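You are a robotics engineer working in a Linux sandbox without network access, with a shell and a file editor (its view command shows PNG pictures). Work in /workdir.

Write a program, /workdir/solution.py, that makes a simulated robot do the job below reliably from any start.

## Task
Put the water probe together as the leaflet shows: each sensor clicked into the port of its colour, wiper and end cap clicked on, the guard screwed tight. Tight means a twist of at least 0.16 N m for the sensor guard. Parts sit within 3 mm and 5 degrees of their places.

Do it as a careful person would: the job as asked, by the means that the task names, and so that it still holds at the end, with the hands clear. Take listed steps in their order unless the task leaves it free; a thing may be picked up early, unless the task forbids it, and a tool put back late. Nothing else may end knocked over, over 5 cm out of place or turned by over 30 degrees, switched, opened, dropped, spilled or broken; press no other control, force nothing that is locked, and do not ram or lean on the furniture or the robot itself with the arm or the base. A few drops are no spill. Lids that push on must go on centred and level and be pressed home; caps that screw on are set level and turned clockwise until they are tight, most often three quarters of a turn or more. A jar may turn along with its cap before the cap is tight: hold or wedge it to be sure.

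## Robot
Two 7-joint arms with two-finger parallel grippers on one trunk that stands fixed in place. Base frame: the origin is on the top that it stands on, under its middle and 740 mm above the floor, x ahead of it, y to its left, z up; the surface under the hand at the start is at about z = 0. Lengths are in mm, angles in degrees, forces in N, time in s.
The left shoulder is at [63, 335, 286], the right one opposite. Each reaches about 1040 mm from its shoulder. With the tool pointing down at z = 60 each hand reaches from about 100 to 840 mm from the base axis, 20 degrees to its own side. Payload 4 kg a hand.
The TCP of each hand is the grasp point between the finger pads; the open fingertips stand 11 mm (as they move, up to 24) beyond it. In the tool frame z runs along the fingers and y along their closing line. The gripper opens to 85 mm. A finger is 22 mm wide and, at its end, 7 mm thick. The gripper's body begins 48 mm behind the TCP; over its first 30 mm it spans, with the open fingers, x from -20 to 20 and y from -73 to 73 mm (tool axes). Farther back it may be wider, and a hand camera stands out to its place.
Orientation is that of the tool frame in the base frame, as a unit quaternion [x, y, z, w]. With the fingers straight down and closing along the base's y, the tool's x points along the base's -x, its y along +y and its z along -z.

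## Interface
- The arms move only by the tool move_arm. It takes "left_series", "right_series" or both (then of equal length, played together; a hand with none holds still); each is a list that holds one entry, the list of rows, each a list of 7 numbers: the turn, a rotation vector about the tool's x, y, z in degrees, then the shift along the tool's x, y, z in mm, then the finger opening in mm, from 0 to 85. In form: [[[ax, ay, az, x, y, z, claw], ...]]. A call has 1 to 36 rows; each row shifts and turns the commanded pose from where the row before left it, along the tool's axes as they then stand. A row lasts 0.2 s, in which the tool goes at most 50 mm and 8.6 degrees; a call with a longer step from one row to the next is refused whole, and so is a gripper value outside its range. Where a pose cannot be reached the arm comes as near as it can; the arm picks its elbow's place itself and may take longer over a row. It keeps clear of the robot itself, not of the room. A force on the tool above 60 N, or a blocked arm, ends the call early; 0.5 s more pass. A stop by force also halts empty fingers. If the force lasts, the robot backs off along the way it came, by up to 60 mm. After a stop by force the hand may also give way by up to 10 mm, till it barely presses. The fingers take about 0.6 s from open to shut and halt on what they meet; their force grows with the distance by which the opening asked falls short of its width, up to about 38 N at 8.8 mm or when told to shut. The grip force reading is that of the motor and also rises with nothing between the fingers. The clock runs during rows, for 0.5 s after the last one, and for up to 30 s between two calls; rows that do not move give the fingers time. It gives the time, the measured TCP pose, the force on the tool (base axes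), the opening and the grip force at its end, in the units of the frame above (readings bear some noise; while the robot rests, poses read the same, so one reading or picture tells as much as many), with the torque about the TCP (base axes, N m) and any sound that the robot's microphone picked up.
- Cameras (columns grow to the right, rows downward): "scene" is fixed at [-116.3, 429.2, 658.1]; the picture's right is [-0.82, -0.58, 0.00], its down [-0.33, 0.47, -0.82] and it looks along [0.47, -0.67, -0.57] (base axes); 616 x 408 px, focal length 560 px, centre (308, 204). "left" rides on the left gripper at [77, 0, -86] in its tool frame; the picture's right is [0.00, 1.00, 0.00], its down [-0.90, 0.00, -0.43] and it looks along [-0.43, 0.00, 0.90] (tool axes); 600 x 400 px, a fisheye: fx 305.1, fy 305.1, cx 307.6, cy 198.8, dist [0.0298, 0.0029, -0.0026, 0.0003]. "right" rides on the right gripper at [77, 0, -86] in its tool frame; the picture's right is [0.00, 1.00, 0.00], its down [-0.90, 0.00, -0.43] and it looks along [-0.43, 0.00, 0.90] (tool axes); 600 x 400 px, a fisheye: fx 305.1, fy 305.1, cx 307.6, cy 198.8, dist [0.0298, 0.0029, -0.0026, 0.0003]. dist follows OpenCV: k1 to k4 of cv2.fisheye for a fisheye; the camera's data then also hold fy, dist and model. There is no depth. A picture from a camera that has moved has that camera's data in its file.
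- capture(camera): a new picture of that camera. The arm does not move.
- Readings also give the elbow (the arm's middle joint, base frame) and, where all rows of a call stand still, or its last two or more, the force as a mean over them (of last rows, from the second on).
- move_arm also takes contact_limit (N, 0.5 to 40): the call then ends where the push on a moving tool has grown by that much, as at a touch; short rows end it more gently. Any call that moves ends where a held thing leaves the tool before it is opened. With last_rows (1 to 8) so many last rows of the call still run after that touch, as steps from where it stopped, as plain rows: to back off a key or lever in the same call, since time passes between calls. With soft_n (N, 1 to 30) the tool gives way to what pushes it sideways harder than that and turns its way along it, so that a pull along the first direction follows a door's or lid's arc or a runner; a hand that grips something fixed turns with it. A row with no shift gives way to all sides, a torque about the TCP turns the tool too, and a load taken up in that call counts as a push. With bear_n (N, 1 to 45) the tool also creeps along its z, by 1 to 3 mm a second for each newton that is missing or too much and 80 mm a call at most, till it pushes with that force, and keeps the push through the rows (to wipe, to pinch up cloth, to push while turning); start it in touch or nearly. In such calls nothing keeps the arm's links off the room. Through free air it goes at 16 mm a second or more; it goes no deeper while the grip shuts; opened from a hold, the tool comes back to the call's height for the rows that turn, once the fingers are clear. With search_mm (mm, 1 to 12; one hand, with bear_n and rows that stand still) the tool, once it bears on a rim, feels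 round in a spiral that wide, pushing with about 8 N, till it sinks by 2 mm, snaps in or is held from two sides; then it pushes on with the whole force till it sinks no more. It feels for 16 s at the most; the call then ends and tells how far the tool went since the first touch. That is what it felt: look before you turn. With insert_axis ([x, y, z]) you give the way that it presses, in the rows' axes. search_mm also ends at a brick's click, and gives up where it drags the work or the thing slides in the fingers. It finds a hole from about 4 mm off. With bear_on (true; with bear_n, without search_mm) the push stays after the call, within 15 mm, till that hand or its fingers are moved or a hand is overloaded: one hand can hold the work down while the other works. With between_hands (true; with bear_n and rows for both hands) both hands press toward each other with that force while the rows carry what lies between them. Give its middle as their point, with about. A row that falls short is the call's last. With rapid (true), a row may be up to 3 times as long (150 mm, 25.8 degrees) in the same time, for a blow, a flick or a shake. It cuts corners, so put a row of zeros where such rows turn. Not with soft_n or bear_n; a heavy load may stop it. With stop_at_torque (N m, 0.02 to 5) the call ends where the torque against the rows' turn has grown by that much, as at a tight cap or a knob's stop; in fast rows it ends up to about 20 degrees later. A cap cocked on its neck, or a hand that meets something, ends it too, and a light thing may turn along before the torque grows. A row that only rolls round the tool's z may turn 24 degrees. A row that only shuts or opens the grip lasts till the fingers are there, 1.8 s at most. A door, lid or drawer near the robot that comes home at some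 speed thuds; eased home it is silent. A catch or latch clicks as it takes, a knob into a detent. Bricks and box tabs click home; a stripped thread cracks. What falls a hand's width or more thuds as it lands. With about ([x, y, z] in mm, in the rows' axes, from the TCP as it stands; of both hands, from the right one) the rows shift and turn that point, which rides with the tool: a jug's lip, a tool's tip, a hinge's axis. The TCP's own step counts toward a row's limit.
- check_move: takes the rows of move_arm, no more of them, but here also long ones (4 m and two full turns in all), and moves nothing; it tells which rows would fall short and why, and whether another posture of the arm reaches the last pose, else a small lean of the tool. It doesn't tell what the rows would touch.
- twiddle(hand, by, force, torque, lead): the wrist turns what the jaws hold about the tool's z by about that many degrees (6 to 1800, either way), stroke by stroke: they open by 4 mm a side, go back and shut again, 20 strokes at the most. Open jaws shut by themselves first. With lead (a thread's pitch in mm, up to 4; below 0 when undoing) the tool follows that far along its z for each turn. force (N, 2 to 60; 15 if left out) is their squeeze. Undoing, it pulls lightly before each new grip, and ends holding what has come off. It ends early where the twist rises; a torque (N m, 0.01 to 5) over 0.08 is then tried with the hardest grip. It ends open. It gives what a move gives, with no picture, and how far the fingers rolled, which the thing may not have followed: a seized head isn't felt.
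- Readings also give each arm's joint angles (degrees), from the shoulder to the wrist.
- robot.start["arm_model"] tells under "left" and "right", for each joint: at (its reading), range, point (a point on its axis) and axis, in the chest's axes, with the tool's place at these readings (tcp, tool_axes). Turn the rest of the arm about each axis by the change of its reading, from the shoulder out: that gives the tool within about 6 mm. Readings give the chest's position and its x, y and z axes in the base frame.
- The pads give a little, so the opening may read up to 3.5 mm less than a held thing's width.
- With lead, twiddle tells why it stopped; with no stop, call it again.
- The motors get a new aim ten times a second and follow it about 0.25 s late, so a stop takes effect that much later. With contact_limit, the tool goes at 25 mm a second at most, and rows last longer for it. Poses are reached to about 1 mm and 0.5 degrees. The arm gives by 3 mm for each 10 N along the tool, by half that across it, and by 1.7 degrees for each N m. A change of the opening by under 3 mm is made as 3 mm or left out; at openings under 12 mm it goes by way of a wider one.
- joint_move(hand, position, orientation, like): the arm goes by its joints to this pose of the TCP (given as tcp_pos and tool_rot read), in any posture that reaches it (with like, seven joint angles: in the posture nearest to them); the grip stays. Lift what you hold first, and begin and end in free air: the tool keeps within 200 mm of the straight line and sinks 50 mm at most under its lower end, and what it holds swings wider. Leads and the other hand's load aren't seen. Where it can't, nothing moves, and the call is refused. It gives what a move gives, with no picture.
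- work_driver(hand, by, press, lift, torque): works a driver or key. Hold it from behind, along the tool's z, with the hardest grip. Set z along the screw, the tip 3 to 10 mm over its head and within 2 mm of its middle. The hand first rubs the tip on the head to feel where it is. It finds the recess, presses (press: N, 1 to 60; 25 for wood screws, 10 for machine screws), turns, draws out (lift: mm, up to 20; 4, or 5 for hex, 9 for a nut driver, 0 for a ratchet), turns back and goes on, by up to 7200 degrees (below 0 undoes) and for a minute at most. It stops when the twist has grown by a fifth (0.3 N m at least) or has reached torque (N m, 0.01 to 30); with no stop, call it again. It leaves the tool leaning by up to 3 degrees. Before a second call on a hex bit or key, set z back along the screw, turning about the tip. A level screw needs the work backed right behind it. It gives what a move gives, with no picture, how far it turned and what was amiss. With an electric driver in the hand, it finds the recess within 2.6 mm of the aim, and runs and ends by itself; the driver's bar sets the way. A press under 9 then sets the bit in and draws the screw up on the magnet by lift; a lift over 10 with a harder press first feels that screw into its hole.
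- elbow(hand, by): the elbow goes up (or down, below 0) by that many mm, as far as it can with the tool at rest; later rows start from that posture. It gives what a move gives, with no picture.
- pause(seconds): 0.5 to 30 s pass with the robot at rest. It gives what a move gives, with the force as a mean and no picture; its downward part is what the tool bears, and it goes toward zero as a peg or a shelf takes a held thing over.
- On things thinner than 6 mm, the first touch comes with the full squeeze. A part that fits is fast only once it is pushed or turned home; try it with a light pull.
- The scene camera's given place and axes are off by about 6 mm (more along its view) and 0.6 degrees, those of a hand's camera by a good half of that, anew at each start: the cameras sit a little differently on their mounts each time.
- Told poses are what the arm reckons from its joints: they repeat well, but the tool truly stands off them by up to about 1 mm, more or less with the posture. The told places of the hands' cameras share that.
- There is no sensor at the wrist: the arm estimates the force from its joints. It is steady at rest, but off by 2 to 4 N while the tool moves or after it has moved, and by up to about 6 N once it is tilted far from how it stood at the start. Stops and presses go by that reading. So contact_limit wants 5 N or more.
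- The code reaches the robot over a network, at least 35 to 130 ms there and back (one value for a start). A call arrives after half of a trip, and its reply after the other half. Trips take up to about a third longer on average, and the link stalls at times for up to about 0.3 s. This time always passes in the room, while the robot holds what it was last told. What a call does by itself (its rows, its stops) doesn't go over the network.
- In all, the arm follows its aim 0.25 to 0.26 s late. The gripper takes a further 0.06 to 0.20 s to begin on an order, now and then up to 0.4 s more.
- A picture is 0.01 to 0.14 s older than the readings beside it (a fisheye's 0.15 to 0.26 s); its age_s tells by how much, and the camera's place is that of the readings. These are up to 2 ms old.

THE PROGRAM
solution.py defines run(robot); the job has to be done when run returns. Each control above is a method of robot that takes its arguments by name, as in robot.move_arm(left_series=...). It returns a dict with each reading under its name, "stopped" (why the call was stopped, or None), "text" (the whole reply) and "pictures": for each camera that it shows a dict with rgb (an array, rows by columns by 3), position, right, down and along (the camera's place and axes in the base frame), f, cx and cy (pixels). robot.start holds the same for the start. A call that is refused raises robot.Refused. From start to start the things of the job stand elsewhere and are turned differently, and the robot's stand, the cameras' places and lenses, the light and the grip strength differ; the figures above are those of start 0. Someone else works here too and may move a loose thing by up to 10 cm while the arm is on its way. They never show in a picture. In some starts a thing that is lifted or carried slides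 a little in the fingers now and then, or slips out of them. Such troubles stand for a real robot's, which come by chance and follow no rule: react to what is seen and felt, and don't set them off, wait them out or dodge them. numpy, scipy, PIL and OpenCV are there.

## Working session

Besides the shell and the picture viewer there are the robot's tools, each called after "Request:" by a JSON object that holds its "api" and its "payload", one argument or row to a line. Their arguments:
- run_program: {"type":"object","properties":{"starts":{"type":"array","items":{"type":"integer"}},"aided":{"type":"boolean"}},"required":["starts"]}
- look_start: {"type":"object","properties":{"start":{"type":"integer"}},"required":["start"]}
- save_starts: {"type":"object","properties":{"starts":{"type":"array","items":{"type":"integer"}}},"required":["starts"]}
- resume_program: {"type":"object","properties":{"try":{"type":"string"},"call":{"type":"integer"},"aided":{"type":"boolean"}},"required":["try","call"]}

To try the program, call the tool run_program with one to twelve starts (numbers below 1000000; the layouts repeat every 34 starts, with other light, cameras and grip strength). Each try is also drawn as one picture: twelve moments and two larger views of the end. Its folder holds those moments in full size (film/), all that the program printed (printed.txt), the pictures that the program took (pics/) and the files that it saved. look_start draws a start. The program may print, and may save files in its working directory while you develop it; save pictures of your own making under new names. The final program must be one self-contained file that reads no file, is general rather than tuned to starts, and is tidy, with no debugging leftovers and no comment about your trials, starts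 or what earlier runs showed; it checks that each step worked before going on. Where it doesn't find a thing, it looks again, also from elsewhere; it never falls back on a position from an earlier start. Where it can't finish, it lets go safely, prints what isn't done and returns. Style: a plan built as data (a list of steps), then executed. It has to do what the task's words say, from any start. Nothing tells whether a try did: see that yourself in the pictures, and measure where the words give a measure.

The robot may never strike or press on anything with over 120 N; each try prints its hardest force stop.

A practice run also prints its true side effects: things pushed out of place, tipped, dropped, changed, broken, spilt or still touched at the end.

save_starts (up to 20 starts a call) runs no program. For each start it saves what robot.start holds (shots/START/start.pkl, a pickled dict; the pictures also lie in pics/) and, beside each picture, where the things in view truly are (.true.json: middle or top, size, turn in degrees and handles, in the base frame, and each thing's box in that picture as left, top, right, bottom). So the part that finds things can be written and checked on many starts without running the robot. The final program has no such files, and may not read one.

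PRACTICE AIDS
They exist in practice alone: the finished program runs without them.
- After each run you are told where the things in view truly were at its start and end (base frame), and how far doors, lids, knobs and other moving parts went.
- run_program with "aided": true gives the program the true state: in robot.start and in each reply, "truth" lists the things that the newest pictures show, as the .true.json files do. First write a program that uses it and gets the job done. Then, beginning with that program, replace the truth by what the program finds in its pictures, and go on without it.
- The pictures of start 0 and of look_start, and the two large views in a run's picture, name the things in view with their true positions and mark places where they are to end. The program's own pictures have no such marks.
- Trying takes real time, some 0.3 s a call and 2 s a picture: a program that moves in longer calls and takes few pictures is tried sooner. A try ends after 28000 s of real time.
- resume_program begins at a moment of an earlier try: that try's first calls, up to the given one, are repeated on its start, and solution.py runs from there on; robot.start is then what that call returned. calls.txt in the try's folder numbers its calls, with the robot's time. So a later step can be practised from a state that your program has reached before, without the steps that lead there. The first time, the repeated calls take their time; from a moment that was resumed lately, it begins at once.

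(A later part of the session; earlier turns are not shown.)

```bash
cd /workdir; sed -n '/STEP click in the wiper/,$p' runs/027_start7/log.txt | cut -c1-260
```

```text
>> STEP click in the wiper [cpu 123]
  #377 586s r move_  p[259.6 142.5 201.9] z[0.01, -0.0, -1.0] F[-0.5 -0.6 -2.2] w85.3 g0.1 q[77 33 17 82 -9 66 61]   
  #378 588s r joint  p[284.9 182.3 192.5] z[0.12, -0.03, -0.99] F[-2.4 -2.4 -1.3] w85.3 g0.1 q[82 39 22 74 -8 68 43] dq 2  
  #379 590s r joint  p[302.4 208.5 119.3] z[0.19, -0.06, -0.98] F[-0.7 -1.6 -0.3] w85.3 g0.0 q[84 49 25 72 -8 62 30] dq 1  
  view 83 (call 380)
  #381 594s r joint  p[308.4 213.5 138.6] z[0.09, -0.0, -1.0] F[-0.4 -1.2 -1.4] w85.3 g0.1 q[ 80  47  25  70 -14  65 -24] dq 0  
  #382 598s r joint  p[314.4 221.2 162. ] z[-0.0, 0.06, -1.0] F[-0.1 -2.5 -1.1] w85.3 g0.1 q[ 76  46  25  67 -21  68 -79] dq 1  
  #383 600s r joint  p[317.9 223.3 122.3] z[-0.05, 0.1, -0.99] F[-0.1 -1.5 -0.9] w85.3 g0.2 q[  74   48   24   71  -26   62 -104] dq 0  
  view 84 (call 384)
>> fit168 rest wiper s=0.46 c[321.3 219.2  15.8] tilt 85.5 head 99.8 foot moved [-1.  -0.8  0.9] err [-0.7  0.2 -0.2] T84/-17 v[83, 84]
>> grip right 74.2 lean 80.0 -0.98 [ 7.   0.  17.8] [cpu 126]
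  #385 604s r joint  p[327.9 186.5 177.3] z[-0.14, 0.22, -0.97] F[-0.6 -1.8 -1.4] w85.3 g0.1 q[  65   39   17   78  -28   62 -104] dq 1  
  #386 606s r joint  p[279.9 115.  225.2] z[-0.09, 0.16, -0.98] F[-0.6 -2.1 -1.9] w85.3 g0.1 q[  72   27   22   90  -22   63 -103] dq 2  
  view 85 (call 387)
>> fit169 probe  s=0.46 c[270.5 130.9  82. ] tilt 0.0 head -0.2 foot moved [-1.6  1.8 -0. ] err [-1.5  0.9 -1.5] T0/-90 v[85]
  #388 608s r move_  p[280.2 115.1 224.8] z[-0.09, 0.16, -0.98] F[-0.6 -1.8 -2. ] w35.6 g0.1 q[  72   27   22   90  -22   63 -103]   
  #389 611s r joint  p[312.1 267.9  90.5] z[0.03, -0.09, -1.0] F[-0.2 -2.2  0.1] w35.6 g0.0 q[  74   62   17   45  -12   79 -143] dq 1  
  view 86 (call 390)
>> fit170 rest wiper s=0.49 c[321.3 218.4  14.9] tilt 84.8 head 99.7 foot moved [-0.  -0.7 -1.4] err [-0.7 -0.6 -1.1] T84/-17 v[86]
  #391 613s r move_ {'contact_limit': 6} p[313.1 262.1  57.2] z[0.02, -0.08, -1.0] F[-1.5 -1.4  0.8] w35.6 g0.0 q[  74   63   16   50  -12   73 -142]   
  view 87 (call 392)
>> fit171 rest wiper s=0.48 c[321.6 218.6  16.9] tilt 83.3 head 99.7 foot moved [0.3 0.3 0.9] err [-0.4 -0.4  0.9] T84/-17 v[87]
  #393 615s r move_ {'contact_limit': 6} p[314.5 261.5  38.9] z[0.02, -0.06, -1.0] F[-1.2 -1.9  0. ] w35.6 g0.1 q[  74   63   16   53  -13   68 -141]   
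  #394 616s r move_  p[314.4 261.5  38.8] z[0.02, -0.06, -1.0] F[-1.2 -2.  -0.4] w21.6 g35.5 q[  74   63   16   53  -13   68 -141]   
  #395 617s r move_  p[314.4 261.3  83.6] z[0.02, -0.06, -1.0] F[-0.6 -1.9 -2.7] w21.6 g35.7 q[  74   60   16   51  -12   73 -142]   
  #396 621s r joint  p[313.8 203.9 204.8] z[-0.4, 0.36, -0.84] F[ 0.9 -1.6 -2.9] w21.6 g35.2 q[  51   42    5   73  -38   70 -100] dq 1  
  #397 623s r joint  p[291.4 173.7 257.3] z[-0.17, 0.71, -0.69] F[ 0.3 -0.9 -2.6] w21.6 g36.0 q[ 49  23   5 108 -68  45 -73] dq 3  
  #398 626s r joint  p[283.8 144.3 287.6] z[-0.22, 0.87, -0.45] F[ 0.9 -1.8 -1.7] w21.6 g35.6 q[ 35  23   0 119 -89  57 -44] dq 0  
  #399 628s r joint  p[275.7 115.  253.7] z[-0.25, 0.95, -0.18] F[ 1.7 -1.6 -1. ] w21.6 g36.2 q[ 26  39  -2 129 -99  77 -12] dq 2  
  #400 629s r joint  p[275.1 114.8 238.1] z[-0.26, 0.95, -0.18] F[ 0.  -3.  -0.7] w21.6 g35.8 q[  27   41    1  129 -100   78  -10] dq 1  
  view 88 (call 401)
>> fit172 held wiper s=0.45 c[270.5 130.3 191.8] tilt 1.3 head -47.2 foot moved [-0.8  0.3 -0.5] err [ 0.5 -1.7  0.8] T1/-64 v[88]
>> fit173 held wiper s=0.47 c[270.6 130.2 191.5] tilt 3.3 head -63.7 foot moved [-1.2  1.7 -0.7] err [ 0.6 -1.8  0.5] T1/-64 v[88]
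>> fit174 probe  s=0.42 c[271.2 132.3  82.2] tilt 0.0 head -0.5 foot moved [0.7 1.4 0.2] err [-0.8  2.3 -1.3] T0/-90 v[88]
  #402 632s r move_ {'contact_limit': 6} p[275.6 117.9 183.1] z[-0.25, 0.95, -0.2] F[ 1.3 -2.5  0.4] w21.6 g36.1 q[  28   50    0  128 -102   79   -1]   
  view 89 (call 403)
>> fit175 held wiper s=0.47 c[271.6 132.4 136.4] tilt 0.8 head -57.9 foot moved [-0.7  0.3 -0. ] err [ 0.6 -1.6  0.4] T2/-65 v[89]
>> fit176 held wiper s=0.47 c[271.6 132.3 136.2] tilt 1.8 head -67.5 foot moved [-0.9  0.9 -0.2] err [ 0.6 -1.7  0.2] T2/-65 v[89]
>> fit177 probe  s=0.41 c[272.1 129.7  83.6] tilt 0.0 head -0.3 foot moved [ 0.9 -2.6  1.4] err [ 0.1 -0.3  0.1] T0/-90 v[89]
  #404 634s r move_ {'contact_limit': 6} p[275.2 115.2 176.4] z[-0.25, 0.95, -0.21] F[ 1.6 -2.1 -0.6] w21.6 g36.2 q[  28   50    1  129 -102   78    0]   
  #405 635s r move_ {'contact_limit': 6} p[276.7 116.6 176.8] z[-0.25, 0.95, -0.21] F[ 1.4 -2.2 -1.1] w21.6 g36.1 q[  28   50    1  128 -102   78   -1]   
  #406 635s r move_ {'contact_limit': 6} p[275.4 115.4 176.4] z[-0.25, 0.95, -0.21] F[ 2.5 -1.7 -1.3] w21.6 g36.3 q[  28   50    1  129 -102   78   -1]   
  #407 638s r move_ {'contact_limit': 6} p[275.6 115.5 162.3] z[-0.25, 0.95, -0.21] F[ 0.5 -3.2  1.8] w21.6 g36.2 q[  28   53    1  128 -103   79    2]  stopped in row 7 (right hand): the force on the tool changed by as much as was asked; the commanded pose no
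>> lowered (0, 0) True 1.83 foot off [0.1 0. ] TRUE [271.0, 131.0, 115.0] tilt 3 yaw -65.0 [cpu 128]
  #408 639s r move_  p[275.6 115.4 162.2] z[-0.25, 0.95, -0.21] F[ 0.8 -3.5  0.3] w30.4 g0.1 q[  28   53    1  128 -103   79    2]   
  #409 640s r move_  p[275.1 115.5 206.7] z[-0.25, 0.95, -0.21] F[ 1.8 -3.2 -1.5] w30.4 g0.1 q[  28   45    0  129 -101   77   -5]   
  #410 642s l move_  p[200.3 600.1 399.7] z[0.0, 0.0, -1.0] F[ 0.5 -1.8 -0.2] w0.0 g28.8 q[-102    0  -38   90    0   90  -26]   
  #411 645s r joint  p[288.6 -44.9 260.9] z[-0.15, 0.84, -0.51] F[-0.2 -1.3 -1.8] w30.4 g0.1 q[ 16  16  13 134 -70  70 -11] dq 2  
  #412 648s r joint  p[ 265.2 -221.7  275.3] z[0.18, 0.63, -0.76] F[-0.8 -1.9 -1.6] w30.4 g0.0 q[  8 -13  31 138 -38  64 -17] dq 0  
  #413 650s r joint  p[ 200.  -408.8  400.7] z[-0.0, 0.0, -1.0] F[ 0.  -1.4 -1.9] w30.4 g0.1 q[-29 -21   1 105   0  96   0] dq 1  
  #414 653s l joint  p[196.2 410.3 287.5] z[-0.23, -0.15, -0.96] F[ 0.3 -2.1 -0.1] w0.0 g28.7 q[-94 -10 -52 117  -5  85 -23] dq 5  
  #415 655s l joint  p[272.  128.9 208.8] z[-0.0, 0.0, -1.0] F[ 0.7 -0.6  0.5] w0.0 g28.6 q[-73 -29 -87 119 -32  66 -30] dq 1  
  #416 657s l move_ {'contact_limit': 6} p[271.9 130.  188. ] z[0.01, 0.0, -1.0] F[ 1.6 -1.5  0.6] w0.0 g29.1 q[-75 -30 -90 122 -34  62 -27]   
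  #417 659s l move_ {'contact_limit': 6} p[273.3 130.  179.8] z[0.0, -0.0, -1.0] F[ 0.7 -1.3  0.4] w0.0 g29.2 q[-77 -31 -92 123 -36  61 -26]  stopped in row 7 (left hand): the force on the tool changed by as much as was asked; the commanded pose now lies on th
>> touched True 0.51 [cpu 129]
  #418 661s l move_ {'bear_n': 16} p[273.6 129.7 178.5] z[0.0, -0.0, -1.0] F[-1.3  0.4 17.3] w0.0 g25.8 q[-78 -31 -92 123 -36  61 -26]   {'heard': 'snap'}
>> pressed 1 -0.79 TRUE [272.0, 130.0, 113.0] tilt 0 yaw -65.0 [cpu 129]
  #419 663s l move_  p[272.6 130.6 222.4] z[0.0, -0.0, -1.0] F[ 0.2 -1.7 -0.5] w0.0 g29.1 q[-71 -28 -85 118 -31  68 -30]   
>> STEP screw the guard tight [cpu 129]
  #420 665s l move_  p[272.6 130.7 222. ] z[0.0, -0.0, -1.0] F[ 0.4 -1.7 -0.5] w85.3 g0.1 q[-71 -28 -85 118 -31  68 -30]   
  #421 667s l joint  p[267.1 267.7 210.2] z[0.0, 0.04, -1.0] F[ 0.9 -0.9 -0.5] w85.3 g0.0 q[-85 -37 -64 129 -32  71 -53] dq 1  
  view 90 (call 422)
  #423 670s l joint  p[219.6  -0.4 204.6] z[0.3, -0.0, -0.95] F[ 0.6 -0.4 -0.6] w85.3 g0.1 q[-48 -36 -95 115 -28  53 -37] dq 2  
  view 91 (call 424)
  #425 673s l joint  p[267.2 447.1 210. ] z[-0.0, 0.04, -1.0] F[ 0.6 -0.9 -0.8] w85.3 g0.1 q[-82  -3 -52 128   0  52 -60] dq 4  
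  view 92 (call 426)
  #427 675s r move_  p[ 200.3 -408.7  400.4] z[-0.0, 0.0, -1.0] F[-0.2 -1.3 -1.8] w85.3 g0.1 q[-29 -21   1 105   0  96   0]   
  #428 678s l joint  p[199.6 599.6 400. ] z[-0.0, 0.0, -1.0] F[ 0.7 -0.9  0. ] w85.3 g0.0 q[-94  -1 -31  90   0  90 -57] dq 7  
  #429 681s r joint  p[ 243.5 -165.7  208.7] z[0.15, 0.01, -0.99] F[ 0.6 -3.5  0.4] w85.3 g0.0 q[ -2  -6 -46 131   2  47  16] dq 2  
  view 93 (call 430)
>> fit178 rest guard s=0.43 c[240.8  22.1  38.7] tilt 88.1 head 125.1 foot moved [-4.   3.9  7.1] err [-0.2  1.1  1.7] T90/-146 v[93, 91, 90, 92]
>> fit179 rest guard s=0.43 c[240.8  22.1  38.6] tilt 91.9 head -54.9 foot moved [-0.7  6.2 10.2] err [-0.2  1.1  1.6] T90/-146 v[91, 93, 90, 92]
>> fit180 rest guard s=0.43 c[240.8  22.1  38.6] tilt 88.1 head 125.0 foot moved [1.  7.8 7. ] err [-0.2  1.1  1.6] T90/-146 v[93, 91, 90, 92]
>> fit181 rest guard s=0.42 c[240.8  22.1  38.6] tilt 91.9 head -55.0 foot moved [-6.1  3.2 10.2] err [-0.2  1.1  1.6] T90/-146 v[91, 93, 90, 92]
>> fit182 rest guard s=0.28 c[253.6   4.8  47.1] tilt 3.0 head -153.8 foot moved [-0.4  6.1 -8.8] err [ 12.6 -16.2  10.1] T90/-146 v[91, 93, 90, 92]
  #431 686s r joint  p[257.3 -19.  135.1] z[-0.25, 0.26, -0.93] F[ 0.9 -2.4  0.1] w85.3 g0.0 q[ 10  29 -40 118  -4  38  14] dq 0  
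  view 94 (call 432)
  #433 690s r joint  p[245.4  22.9 144.7] z[0.11, 0.0, -0.99] F[-0.7 -3.7 -2.2] w85.3 g0.0 q[ 25  38 -63 111  48  59  69] dq 1  
  view 95 (call 434)
>> fit183 rest guard s=0.48 c[241.1  21.8  38. ] tilt 89.3 head 123.7 foot moved [-0.6 -0.9  0.4] err [0.1 0.8 1. ] T90/-146 v[94, 95]
>> ribs [2.2 9.1] [cpu 133]
>> grip right 31.01 lean 60.0 -0.87 [ 4.   0.  15.2] [cpu 135]
  #435 693s r joint  p[247.3  56.3 191.5] z[0.16, 0.05, -0.99] F[-0.2 -1.7 -2.2] w85.3 g0.0 q[ 28  34 -62 105  44  62  61] dq 2  
  #436 694s r joint  p[249.8 106.5 223.7] z[0.22, 0.15, -0.96] F[-0.7 -2.5 -1.7] w85.3 g0.0 q[ 34  30 -58 100  44  60  45] dq 2  
  view 96 (call 437)
>> fit184 probe  s=0.46 c[272.6 130.8  83.5] tilt 0.0 head -0.1 foot moved [ 0.4  1.1 -0.1] err [ 0.6  0.8 -0. ] T0/-90 v[96]
  #438 696s r move_  p[249.8 106.3 223.4] z[0.22, 0.15, -0.96] F[-0.6 -2.6 -1.8] w82.5 g0.1 q[ 34  30 -58 100  44  60  45]   
  #439 699s r joint  p[224.8   3.5 134.7] z[-0.27, 0.11, -0.96] F[-0.3 -0.6 -0.1] w82.5 g0.1 q[ 21  32 -42 112   6  46  84] dq 1  
  #440 702s r joint  p[283.4 -41.6  96.2] z[-0.28, 0.42, -0.86] F[-0.2 -0.2  1.1] w82.5 g0.1 q[  9  33 -24 124 -34  32 124] dq 0  
  view 97 (call 441)
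>> fit185 rest guard s=0.58 c[241.1  21.9  39. ] tilt 89.9 head -56.0 foot moved [-0.2 -0.1  0.3] err [0.1 0.9 2. ] T90/-146 v[97]
  #442 704s r move_ {'contact_limit': 6} p[273.8 -26.2  69.2] z[-0.28, 0.41, -0.87] F[ 0.3 -2.6  1.2] w82.5 g0.1 q[ 12  38 -25 124 -36  26 125]   
  view 98 (call 443)
>> fit186 rest guard s=0.53 c[241.4  22.4  38.8] tilt 92.0 head -56.0 foot moved [0.4 0.5 1.5] err [0.4 1.4 1.8] T90/-146 v[98]
  #444 706s r move_ {'contact_limit': 6} p[268.8 -18.2  48.6] z[-0.29, 0.44, -0.85] F[ 0.1 -1.7 -0.6] w82.5 g0.0 q[  9  43 -29 125 -38  21 129]   
  #445 708s r move_  p[268.7 -18.2  48.7] z[-0.29, 0.44, -0.85] F[ 0.3 -1.7 -0.5] w57.5 g35.2 q[  9  43 -29 125 -38  21 129]   
  #446 709s r move_  p[268.8 -17.8  93.6] z[-0.29, 0.44, -0.85] F[ 0.4 -1.6 -3.2] w57.5 g35.7 q[ 11  35 -26 124 -37  29 124]   
  #447 712s r joint  p[208.7 -13.1 130.7] z[-0.16, -0.12, -0.98] F[-1.  -1.5 -3.2] w57.5 g35.4 q[ 44  29 -24 109   7  54  89] dq 2  
  #448 716s r joint  p[262.5 101.6 310.7] z[0.68, -0.02, -0.73] F[-1.6 -2.9 -2.5] w57.5 g35.3 q[ 74  24 -24  94  53  80  53] dq 1  
  #449 717s r joint  p[261.3 130.7 264.8] z[0.86, -0.0, -0.5] F[-0.5 -2.4  0.4] w57.5 g36.5 q[ 83  37 -24  98  70  86  44] dq 0  
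  view 99 (call 450)
>> fit187 held guard s=0.48 c[273.6 130.9 215.5] tilt 1.0 head 28.0 foot moved [ 0.4  0.  -0.7] err [-0.4 -0.1 -0.5] T2/-174 v[99]
>> fit188 held guard s=0.51 c[274.1 130.9 215.5] tilt 2.0 head 18.8 foot moved [ 0.  -0.  -0.6] err [ 0.1 -0.1 -0.5] T2/-174 v[99]
  #451 719s r move_ {'contact_limit': 6} p[259.4 130.8 254.6] z[0.87, 0.0, -0.49] F[-1.  -2.9  1. ] w57.5 g36.0 q[ 83  38 -23  99  71  86  41]   
  view 100 (call 452)
>> fit189 held guard s=0.46 c[273.1 130.9 205.5] tilt 0.2 head 14.7 foot moved [ 0.6 -0.4  0.1] err [ 0.1 -0.1 -0.5] T2/-174 v[100]
>> fit190 held guard s=0.49 c[273.7 131.  205.6] tilt 1.3 head 11.7 foot moved [ 0.4 -0.5  0.2] err [ 0.7  0.  -0.4] T2/-174 v[100]
  #453 720s r move_ {'contact_limit': 6} p[257.5 129.7 246.7] z[0.88, 0.01, -0.47] F[ 0.1 -3.1  0.1] w57.5 g35.7 q[ 85  39 -22 100  72  87  38]   
  #454 721s r move_ {'contact_limit': 6} p[256.4 130.6 246. ] z[0.88, 0.0, -0.47] F[-0.2 -2.6  0.4] w57.5 g35.8 q[ 85  39 -23 100  72  87  38]   
  #455 722s r move_ {'contact_limit': 6} p[257.6 130.4 246.6] z[0.88, 0.01, -0.48] F[ 0.3 -2.4 -0.2] w57.5 g35.8 q[ 84  39 -23 100  72  87  39]   
  #456 729s r move_ {'contact_limit': 6} p[257.2 130.9 180.5] z[0.88, 0.01, -0.48] F[-0.3 -2.   0.5] w57.5 g35.8 q[ 86  46 -21 102  75  84  30]  stopped in row 30 (right hand): the force on the tool changed by as much as was asked; the commanded pose now lies 
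>> lowered (0, 0) True 13.29 foot off [-0.3  0.2] TRUE [271.0, 131.0, 132.0] tilt 3 yaw -173.0 [cpu 136]
  #457 730s r move_  p[257.2 131.  180.4] z[0.88, 0.01, -0.48] F[-0.3 -1.9  0.3] w82.5 g0.1 q[ 86  46 -21 102  75  84  30]   
  #458 732s r move_  p[256.7 130.9 225.6] z[0.88, 0.01, -0.48] F[-0.3 -2.9 -1.6] w82.5 g0.0 q[ 85  41 -22 101  73  86  36]   
  #459 733s r move_  p[256.7 130.9 225.7] z[0.88, 0.01, -0.48] F[-0.3 -2.8 -1.6] w85.3 g0.0 q[ 85  41 -22 101  73  86  36]   
  #460 736s r joint  p[241.4 137.5 256.7] z[0.26, -0.15, -0.96] F[-0.7 -1.5 -1. ] w85.3 g0.0 q[ 62  35 -31  74  32  84  -3] dq 1  
  view 101 (call 461)
  #462 740s r joint  p[232.4  81.2 212.7] z[-0.04, -0.23, -0.97] F[-0.2 -0.8 -1.1] w85.3 g0.1 q[ 77  33  13  81  -4  80 -45] dq 1  
  #463 743s r joint  p[280.8 117.1 260.5] z[-0.11, 0.19, -0.98] F[-1.6 -0.7 -1.8] w85.3 g0.1 q[ 91  30  54  88 -38  74 -91] dq 2  
  view 102 (call 464)
>> fit191 rest guard s=0.57 c[271.9 134.2 129.5] tilt 3.0 head 66.0 foot moved [-1.7  1.1  5.1] err [-0.1  0.2  0.5] T4/-168 v[101, 102]
  #465 744s r move_  p[280.8 117.  260.3] z[-0.1, 0.18, -0.98] F[-1.7 -0.7 -1.8] w85.3 g0.0 q[ 91  30  54  88 -38  74 -90]   
  #466 746s r joint  p[272.5 130.8 221.1] z[0.0, 0.0, -1.0] F[-0.3 -1.7 -1.1] w85.3 g0.0 q[ 80  32  24  82 -13  69 -56] dq 0  
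  #467 749s r move_ {'contact_limit': 6} p[272.5 131.4 176.1] z[-0.01, 0.0, -1.0] F[-1.1 -0.5  0.6] w85.3 g0.1 q[ 79  34  23  86 -15  63 -54]   
  #468 751s r move_  p[272.4 131.8 177.2] z[-0.0, 0.0, -1.0] F[ 0.2 -0.6 -0.6] w57.5 g36.0 q[ 79  34  23  86 -15  63 -54]   
  #469 753s r move_  p[272.6 130.7 184.7] z[-0.01, -0.0, -1.0] F[-0.8 -1.6 -1.7] w57.5 g36.4 q[ 79  34  23  85 -14  64 -55]   
  view 103 (call 470)
>> fit192 held guard s=0.51 c[271.8 129.5 138.3] tilt 1.9 head 70.2 foot moved [-1.4 -2.7  0.6] err [-0.2 -0.5  1.3] T2/-168 v[103]
>> fit193 held guard s=0.50 c[269.  130.9 137.6] tilt 5.4 head -7.6 foot moved [-8.1  0.8  0.1] err [-3.   0.9  0.6] T2/-168 v[103]
  #471 754s r move_ {'contact_limit': 6} p[272.3 130.2 182.2] z[0.01, 0.03, -1.0] F[-0.7  0.4 -1.1] w57.5 g35.7 q[ 79  33  23  88 -14  61 -54]   
  #472 755s r move_ {'contact_limit': 6} p[272.8 131.3 182.3] z[0.0, 0.02, -1.0] F[-1.4 -2.  -0.8] w57.5 g36.2 q[ 79  33  23  87 -14  62 -54]   
  #473 756s r move_ {'contact_limit': 6} p[273.1 130.4 182. ] z[0.0, 0.03, -1.0] F[-0.6 -2.4 -1.4] w57.5 g35.2 q[ 79  33  23  87 -15  61 -54]   
  #474 757s r move_ {'contact_limit': 6} p[273.2 130.3 178.6] z[0.0, 0.03, -1.0] F[ 1.  -1.2  0.4] w57.5 g36.2 q[ 79  33  22  88 -15  60 -54]  stopped in row 4 (right hand): the force on the tool changed by as much as was asked; the commanded pose now lies on 
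>> neck 13.7 TRUE [273.0, 131.0, 131.0] tilt 1 yaw -168.0 [cpu 137]
  #475 774s r move_ {'bear_n': 8, 'search_mm': 4, 'insert_axis': [-0.0036145397259507175, 0.03203505783663401, 0.9994802099951625]} p[274.  127.7 176.7] z[0.01, 0.03, -1.0] F[ 3.2 -0.5  6.7] w57.3 g35.0 q[ 78  33  21  88 -14  60 -54]   {'the right tool went si
>> neck searched 11.8 TRUE [273.0, 129.0, 130.0] tilt 2 yaw -168.0 [cpu 137]
  #476 777s r move_ {'bear_n': 6, 'stop_at_torque': 0.3} p[271.7 127.2 170.8] z[0.01, 0.02, -1.0] F[ 0.9 -1.4  6.5] w56.8 g34.8 q[  90   36   40   89  -26   63 -123]   
  #477 809s r twidd {'by': 360, 'force': 30, 'torque': 0.3, 'lead': 2.0} p[271.2 126.1 169.8] z[0.01, 0.03, -1.0] F[-1.3 -1.7 -0.5] w71.3 g0.0 q[  82   33   26   90  -17   59 -131]   {'fingers rolled': 360.0, 'strokes': 3}
>> twiddled None 360.0 TRUE [272.0, 130.0, 122.0] tilt 0 yaw 113.0 [cpu 137]
  #478 841s r twidd {'by': 360, 'force': 30, 'torque': 0.3, 'lead': 2.0} p[270.4 126.  168.7] z[0.02, 0.03, -1.0] F[-1.  -1.2 -1.1] w71.3 g0.0 q[  79   33   22   90  -13   58 -134]   {'fingers rolled': 360.0, 'strokes': 3}
>> twiddled None 360.0 TRUE [272.0, 130.0, 120.0] tilt 0 yaw 112.0 [cpu 137]
  #479 881s r twidd {'by': 360, 'force': 30, 'torque': 0.3, 'lead': 2.0} p[268.2 127.9 169.1] z[0.04, 0.02, -1.0] F[-1.2 -2.1 -1.3] w70.8 g0.0 q[ 65  32  -2  89   4  57 -50]  the twist at the wrist rose to the torque asked for {'fingers rolled': 302.0, 'stroke
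>> twiddled the twist at the wrist rose to the torque asked for 302.0 TRUE [272.0, 130.0, 118.0] tilt 0 yaw 157.0 [cpu 137]
  #480 893s r twidd {'by': 360, 'force': 30, 'torque': 0.3, 'lead': 2.0} p[267.9 127.5 169.4] z[0.04, 0.02, -1.0] F[-0.4 -2.2 -0.7] w72.0 g0.0 q[ 66  32   0  89   2  57 -59]  the twist at the wrist rose to the torque asked for {'fingers rolled': 2.0, 'strokes'
>> twiddled the twist at the wrist rose to the torque asked for 2.0 TRUE [272.0, 129.0, 118.0] tilt 0 yaw 155.0 [cpu 137]
  #481 894s r move_  p[267.9 127.5 169.3] z[0.04, 0.02, -1.0] F[-0.4 -2.2 -0.7] w82.0 g0.0 q[ 66  32   0  89   2  57 -59]   
  #482 896s r move_  p[268.  127.7 215.1] z[0.04, 0.02, -1.0] F[ 1.1 -2.  -3.5] w82.0 g0.1 q[ 66  29   0  85   2  64 -59]   
  #483 898s r move_  p[268.  127.8 214.6] z[0.04, 0.02, -1.0] F[ 1.2 -2.  -3.6] w85.3 g0.1 q[ 66  29   0  85   2  64 -59]   
  #484 900s r joint  p[288.7 130.3 259.7] z[-0.22, -0.0, -0.98] F[-1.  -0.7 -2.1] w85.3 g0.0 q[ 56  35  -2  68 -10  84 -56] dq 2  
  view 104 (call 485)
  #486 903s r joint  p[250.8  58.9 200.3] z[-0.04, -0.26, -0.97] F[ 0.1 -0.9 -0.2] w85.3 g0.2 q[ 42  40 -43  82  26  83 -12] dq 2  
  #487 906s r joint  p[251.1 106.9 255.9] z[0.25, 0.15, -0.96] F[ 0.3 -3.4 -2. ] w85.3 g0.1 q[ 26  44 -85  97  61  81  32] dq 3  
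  view 105 (call 488)
>> fit194 rest guard s=0.65 c[271.7 129.5 118.5] tilt 0.5 head -4.5 foot moved [-1.3 -1.3 -6. ] err [-0.3  0.5  0.5] T0/155 v[104, 105]
>> STEP click on the end cap [cpu 138]
  #489 908s r joint  p[356.3  52.8 118.2] z[0.15, 0.15, -0.98] F[-1.3 -1.2  1. ] w85.3 g0.0 q[ 15  46 -62 107  61  52  47] dq 2  
  view 106 (call 490)
  #491 911s r joint  p[351.2  54.9 157.8] z[0.02, -0.01, -1.0] F[ 0.1 -2.9 -2.4] w85.3 g0.0 q[ 26  40 -47  91  34  63  38] dq 1  
  #492 914s r joint  p[343.8  58.8 198.3] z[-0.1, -0.05, -0.99] F[-0.2 -2.6 -2.6] w85.3 g0.1 q[46 33 -9 82  2 71 -9] dq 1  
  #493 916s r joint  p[339.7  61.  198. ] z[-0.06, 0.06, -1.0] F[-0.3 -1.8 -0.2] w85.3 g0.1 q[ 56  28   7  90  -9  62 -37] dq 1  
  #494 918s r joint  p[331.4  77.2 187.2] z[0.02, 0.34, -0.94] F[-0.7 -2.3 -1.2] w85.3 g0.0 q[ 59  22  14 107 -29  39 -51] dq 2  
  #495 920s r joint  p[335.8  63.2 119.4] z[0.06, 0.22, -0.97] F[-1.8 -1.3 -0.7] w85.3 g0.0 q[ 68  30  23 110 -31  34 -54] dq 1  
  view 107 (call 496)
>> fit195 rest end cap s=0.66 c[356.4  77.2  17.6] tilt 1.1 head 56.2 foot moved [-0.6  0.2  2. ] err [-0.6  0.2  0.6] T0/-147 v[106, 107]
>> grip right 50.66 lean 0.0 0.0 [ 4.   0.  15.2] [cpu 140]
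  #497 924s r joint  p[301.6  69.9 194.4] z[0.15, 0.38, -0.91] F[ 0.2 -3.6 -1.7] w85.3 g0.1 q[ 80  17  31 118 -33  28 -51] dq 2  
  #498 925s r joint  p[255.8  77.8 215.2] z[0.07, 0.41, -0.91] F[ 0.2 -2.  -1. ] w85.3 g0.0 q[ 78  12  24 118 -30  32 -36] dq 1  
  view 108 (call 499)
>> fit196 probe  s=0.53 c[270.7 130.3  82.9] tilt 0.0 head -2.2 foot moved [-1.9 -0.5 -0.6] err [-1.3  1.3 -0.6] T0/-91 v[108]
  #500 926s r move_  p[256.   77.8 215. ] z[0.07, 0.4, -0.91] F[ 0.6 -2.1 -1. ] w82.0 g0.0 q[ 78  13  24 118 -30  32 -36]   
  #501 930s r joint  p[277.3  78.7 231.1] z[0.21, 0.62, -0.76] F[-0.9 -1.9 -0.4] w82.0 g0.2 q[ 65   8  11 131 -82  12  -4] dq 5  
  #502 933s r joint  p[319.2  80.1 282.4] z[0.54, 0.43, -0.72] F[-0.3 -1.4  0.1] w82.0 g0.0 q[  49    8  -25  122 -112  -28  -43] dq 1  
  #503 936s r joint  p[362.1  80.  232.3] z[-0.01, -0.02, -1.0] F[ 0.3 -2.1  0.2] w82.0 g0.1 q[  31   37  -41   77 -156  -76  -42] dq 1  
  #504 938s r joint  p[361.   80.   91.8] z[-0.01, -0.02, -1.0] F[ 0.3 -1.1 -0.3] w82.0 g0.1 q[  31   48  -40   88 -146  -58  -51] dq 0  
  view 109 (call 505)
>> fit197 rest end cap s=0.73 c[356.2  78.3  18.5] tilt 1.3 head 50.4 foot moved [-0.2  1.1  0.9] err [-0.8  1.3  1.5] T0/-147 v[109]
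  #506 940s r move_ {'contact_limit': 6} p[361.   81.5  61. ] z[-0.02, -0.02, -1.0] F[ 0.8 -1.2  0.4] w82.0 g0.0 q[  32   51  -39   89 -144  -54  -52]   
  view 110 (call 507)
>> fit198 rest end cap s=0.72 c[355.9  78.2  18.3] tilt 1.5 head 35.3 foot moved [-0.4 -0.1 -0.2] err [-1.1  1.2  1.3] T0/-147 v[110]
  #508 942s r move_ {'contact_limit': 6} p[359.3  80.6  38.2] z[-0.02, -0.02, -1.0] F[ 0.3 -1.5  0.2] w82.0 g0.1 q[  32   53  -37   90 -142  -52  -53]   
  #509 944s r move_  p[359.3  80.5  38.4] z[-0.02, -0.02, -1.0] F[ 0.4 -0.8  0. ] w58.0 g35.6 q[  32   52  -37   90 -143  -52  -54]   
  #510 945s r move_  p[359.1  80.1  83.1] z[-0.02, -0.02, -1.0] F[-1.1 -1.  -3.6] w58.0 g35.9 q[  31   49  -40   89 -145  -57  -52]   
  #511 948s r joint  p[360.7  90.5 218.4] z[0.03, 0.02, -1.0] F[-1.7 -1.2 -2.3] w58.0 g35.9 q[  26   41  -54   80 -145  -73  -59] dq 1  
  #512 949s r joint  p[274.1 132.5 215.8] z[0.0, -0.0, -1.0] F[ 0.8 -2.6 -2.1] w58.0 g35.7 q[  36   43  -56   80 -145  -76  -50] dq 0  
  view 111 (call 513)
>> fit199 held end cap s=0.73 c[271.4 130.7 195.4] tilt 0.1 head 140.4 foot moved [-0.   0.7 -0.4] err [-0.6  0.7  1.4] T1/-134 v[111]
>> fit200 held end cap s=0.73 c[271.6 130.8 195.1] tilt 0.5 head -134.4 foot moved [ 0.1  0.9 -0.7] err [-0.4  0.8  1.1] T1/-134 v[111]
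>> fit201 probe  s=0.39 c[272.  131.   82.9] tilt 0.0 head -1.2 foot moved [ 1.3  0.7 -0.1] err [-0.   2.  -0.6] T0/-91 v[111]
  #514 951s r move_ {'contact_limit': 6} p[274.2 132.9 207.5] z[0.0, -0.0, -1.0] F[ 0.5 -1.5 -0.3] w58.0 g35.5 q[  36   43  -55   80 -144  -75  -50]   
  view 112 (call 515)
>> fit202 held end cap s=0.72 c[271.6 131.  187. ] tilt 0.2 head -29.9 foot moved [ 0.  -0.1 -0. ] err [-0.4  1.   1. ] T1/-134 v[112]
>> fit203 held end cap s=0.71 c[271.6 131.  187.1] tilt 0.3 head -18.3 foot moved [-0.  -0.1  0. ] err [-0.4  1.   1.1] T1/-134 v[112]
>> fit204 probe  s=0.33 c[272.3 131.   82.7] tilt 0.0 head -0.3 foot moved [ 0.3  0.  -0.1] err [ 0.3  2.  -0.8] T0/-91 v[112]
  #516 953s r move_ {'contact_limit': 6} p[275.2 133.1 199.1] z[0.0, -0.0, -1.0] F[-1.4 -2.4  0.2] w58.0 g35.9 q[  36   44  -55   81 -144  -74  -50]   
  #517 955s r move_ {'contact_limit': 6} p[274.5 132.8 191.1] z[0.0, -0.0, -1.0] F[-1.2 -3.9  2.3] w58.0 g35.6 q[  36   44  -54   82 -143  -73  -51]  stopped in row 5 (right hand): the force on the tool changed by as much as was asked; the commanded pose now l
>> lowered (0, 0) True 2.92 foot off [-0.4 -0.2] TRUE [272.0, 130.0, 169.0] tilt 0 yaw -134.0 [cpu 141]
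  #518 956s r move_  p[275.7 132.8 191. ] z[0.0, -0.0, -1.0] F[-0.7 -2.   0.8] w82.5 g0.1 q[  36   44  -54   82 -143  -73  -51]   
  #519 958s r move_  p[275.4 132.7 235.9] z[0.0, -0.0, -1.0] F[ 0.  -0.7 -3. ] w82.5 g0.1 q[  36   42  -56   77 -146  -79  -49]   
  #520 960s r move_  p[275.2 132.8 235.8] z[0.0, -0.0, -1.0] F[ 0.  -0.7 -3. ] w0.0 g25.5 q[  36   42  -56   77 -146  -79  -49]   
  #521 960s r joint  p[273.4 131.2 230.3] z[0.0, -0.0, -1.0] F[ 0.5 -0.9 -0.6] w0.0 g25.7 q[  36   42  -56   78 -145  -78  -47] dq 1  
  #522 962s r move_ {'contact_limit': 6} p[272.3 130.6 209.2] z[-0.0, 0.01, -1.0] F[-1.  -0.3  0.3] w0.0 g25.7 q[  35   43  -56   81 -144  -74  -48]   
  #523 964s r move_ {'contact_limit': 6} p[271.6 131.2 202.8] z[-0.01, -0.0, -1.0] F[-0.1 -1.6  0.7] w0.0 g25.9 q[  36   43  -55   81 -144  -74  -49]  stopped in row 7 (right hand): the force on the tool changed by as much as was asked; the commanded pose now 
>> touched True 2.39 [cpu 142]
  #524 966s r move_ {'bear_n': 16} p[271.5 132.  202.4] z[-0.0, 0.0, -1.0] F[-0.5 -4.8 15.9] w0.0 g25.5 q[  36   43  -55   82 -144  -74  -49]   
  #525 969s r move_ {'bear_n': 24} p[271.6 132.3 201.4] z[-0.0, 0.0, -1.0] F[-1.8 -5.8 25.1] w0.0 g25.8 q[  36   43  -55   82 -144  -74  -49]   {'heard': 'snap'}
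>> pressed 1 0.99 TRUE [272.0, 131.0, 168.0] tilt 0 yaw -134.0 [cpu 142]
  #526 970s r move_  p[272.1 131.1 238.4] z[-0.0, 0.0, -1.0] F[-0.1 -1.9 -2.4] w0.0 g26.1 q[  36   41  -56   78 -146  -79  -47]   
>> STEP take the hands clear [cpu 142]
  #527 974s r joint  p[257.9  23.4 286.1] z[0.65, 0.37, -0.67] F[-0.1 -2.1 -0.4] w0.0 g25.8 q[  42    4  -50  131 -108  -46 -102] dq 2  
  #528 978s r joint  p[304.9  34.9 308.3] z[0.44, 0.63, -0.64] F[ 0.7 -1.8  0.2] w0.0 g26.4 q[ 23  -6 -31 134 -79   3 -82] dq 3  
  #529 981s r joint  p[232.8 -89.4 274.5] z[0.09, 0.59, -0.8] F[ 1.2 -1.3 -0.2] w0.0 g26.1 q[ -2 -15 -17 137 -50  53 -62] dq 1  
  #530 984s r joint  p[ 200.  -409.4  400.9] z[0.01, 0.0, -1.0] F[ 0.5 -1.2 -1.7] w0.0 g25.6 q[-30 -21   0 105   0  96 -60] dq 0  
```

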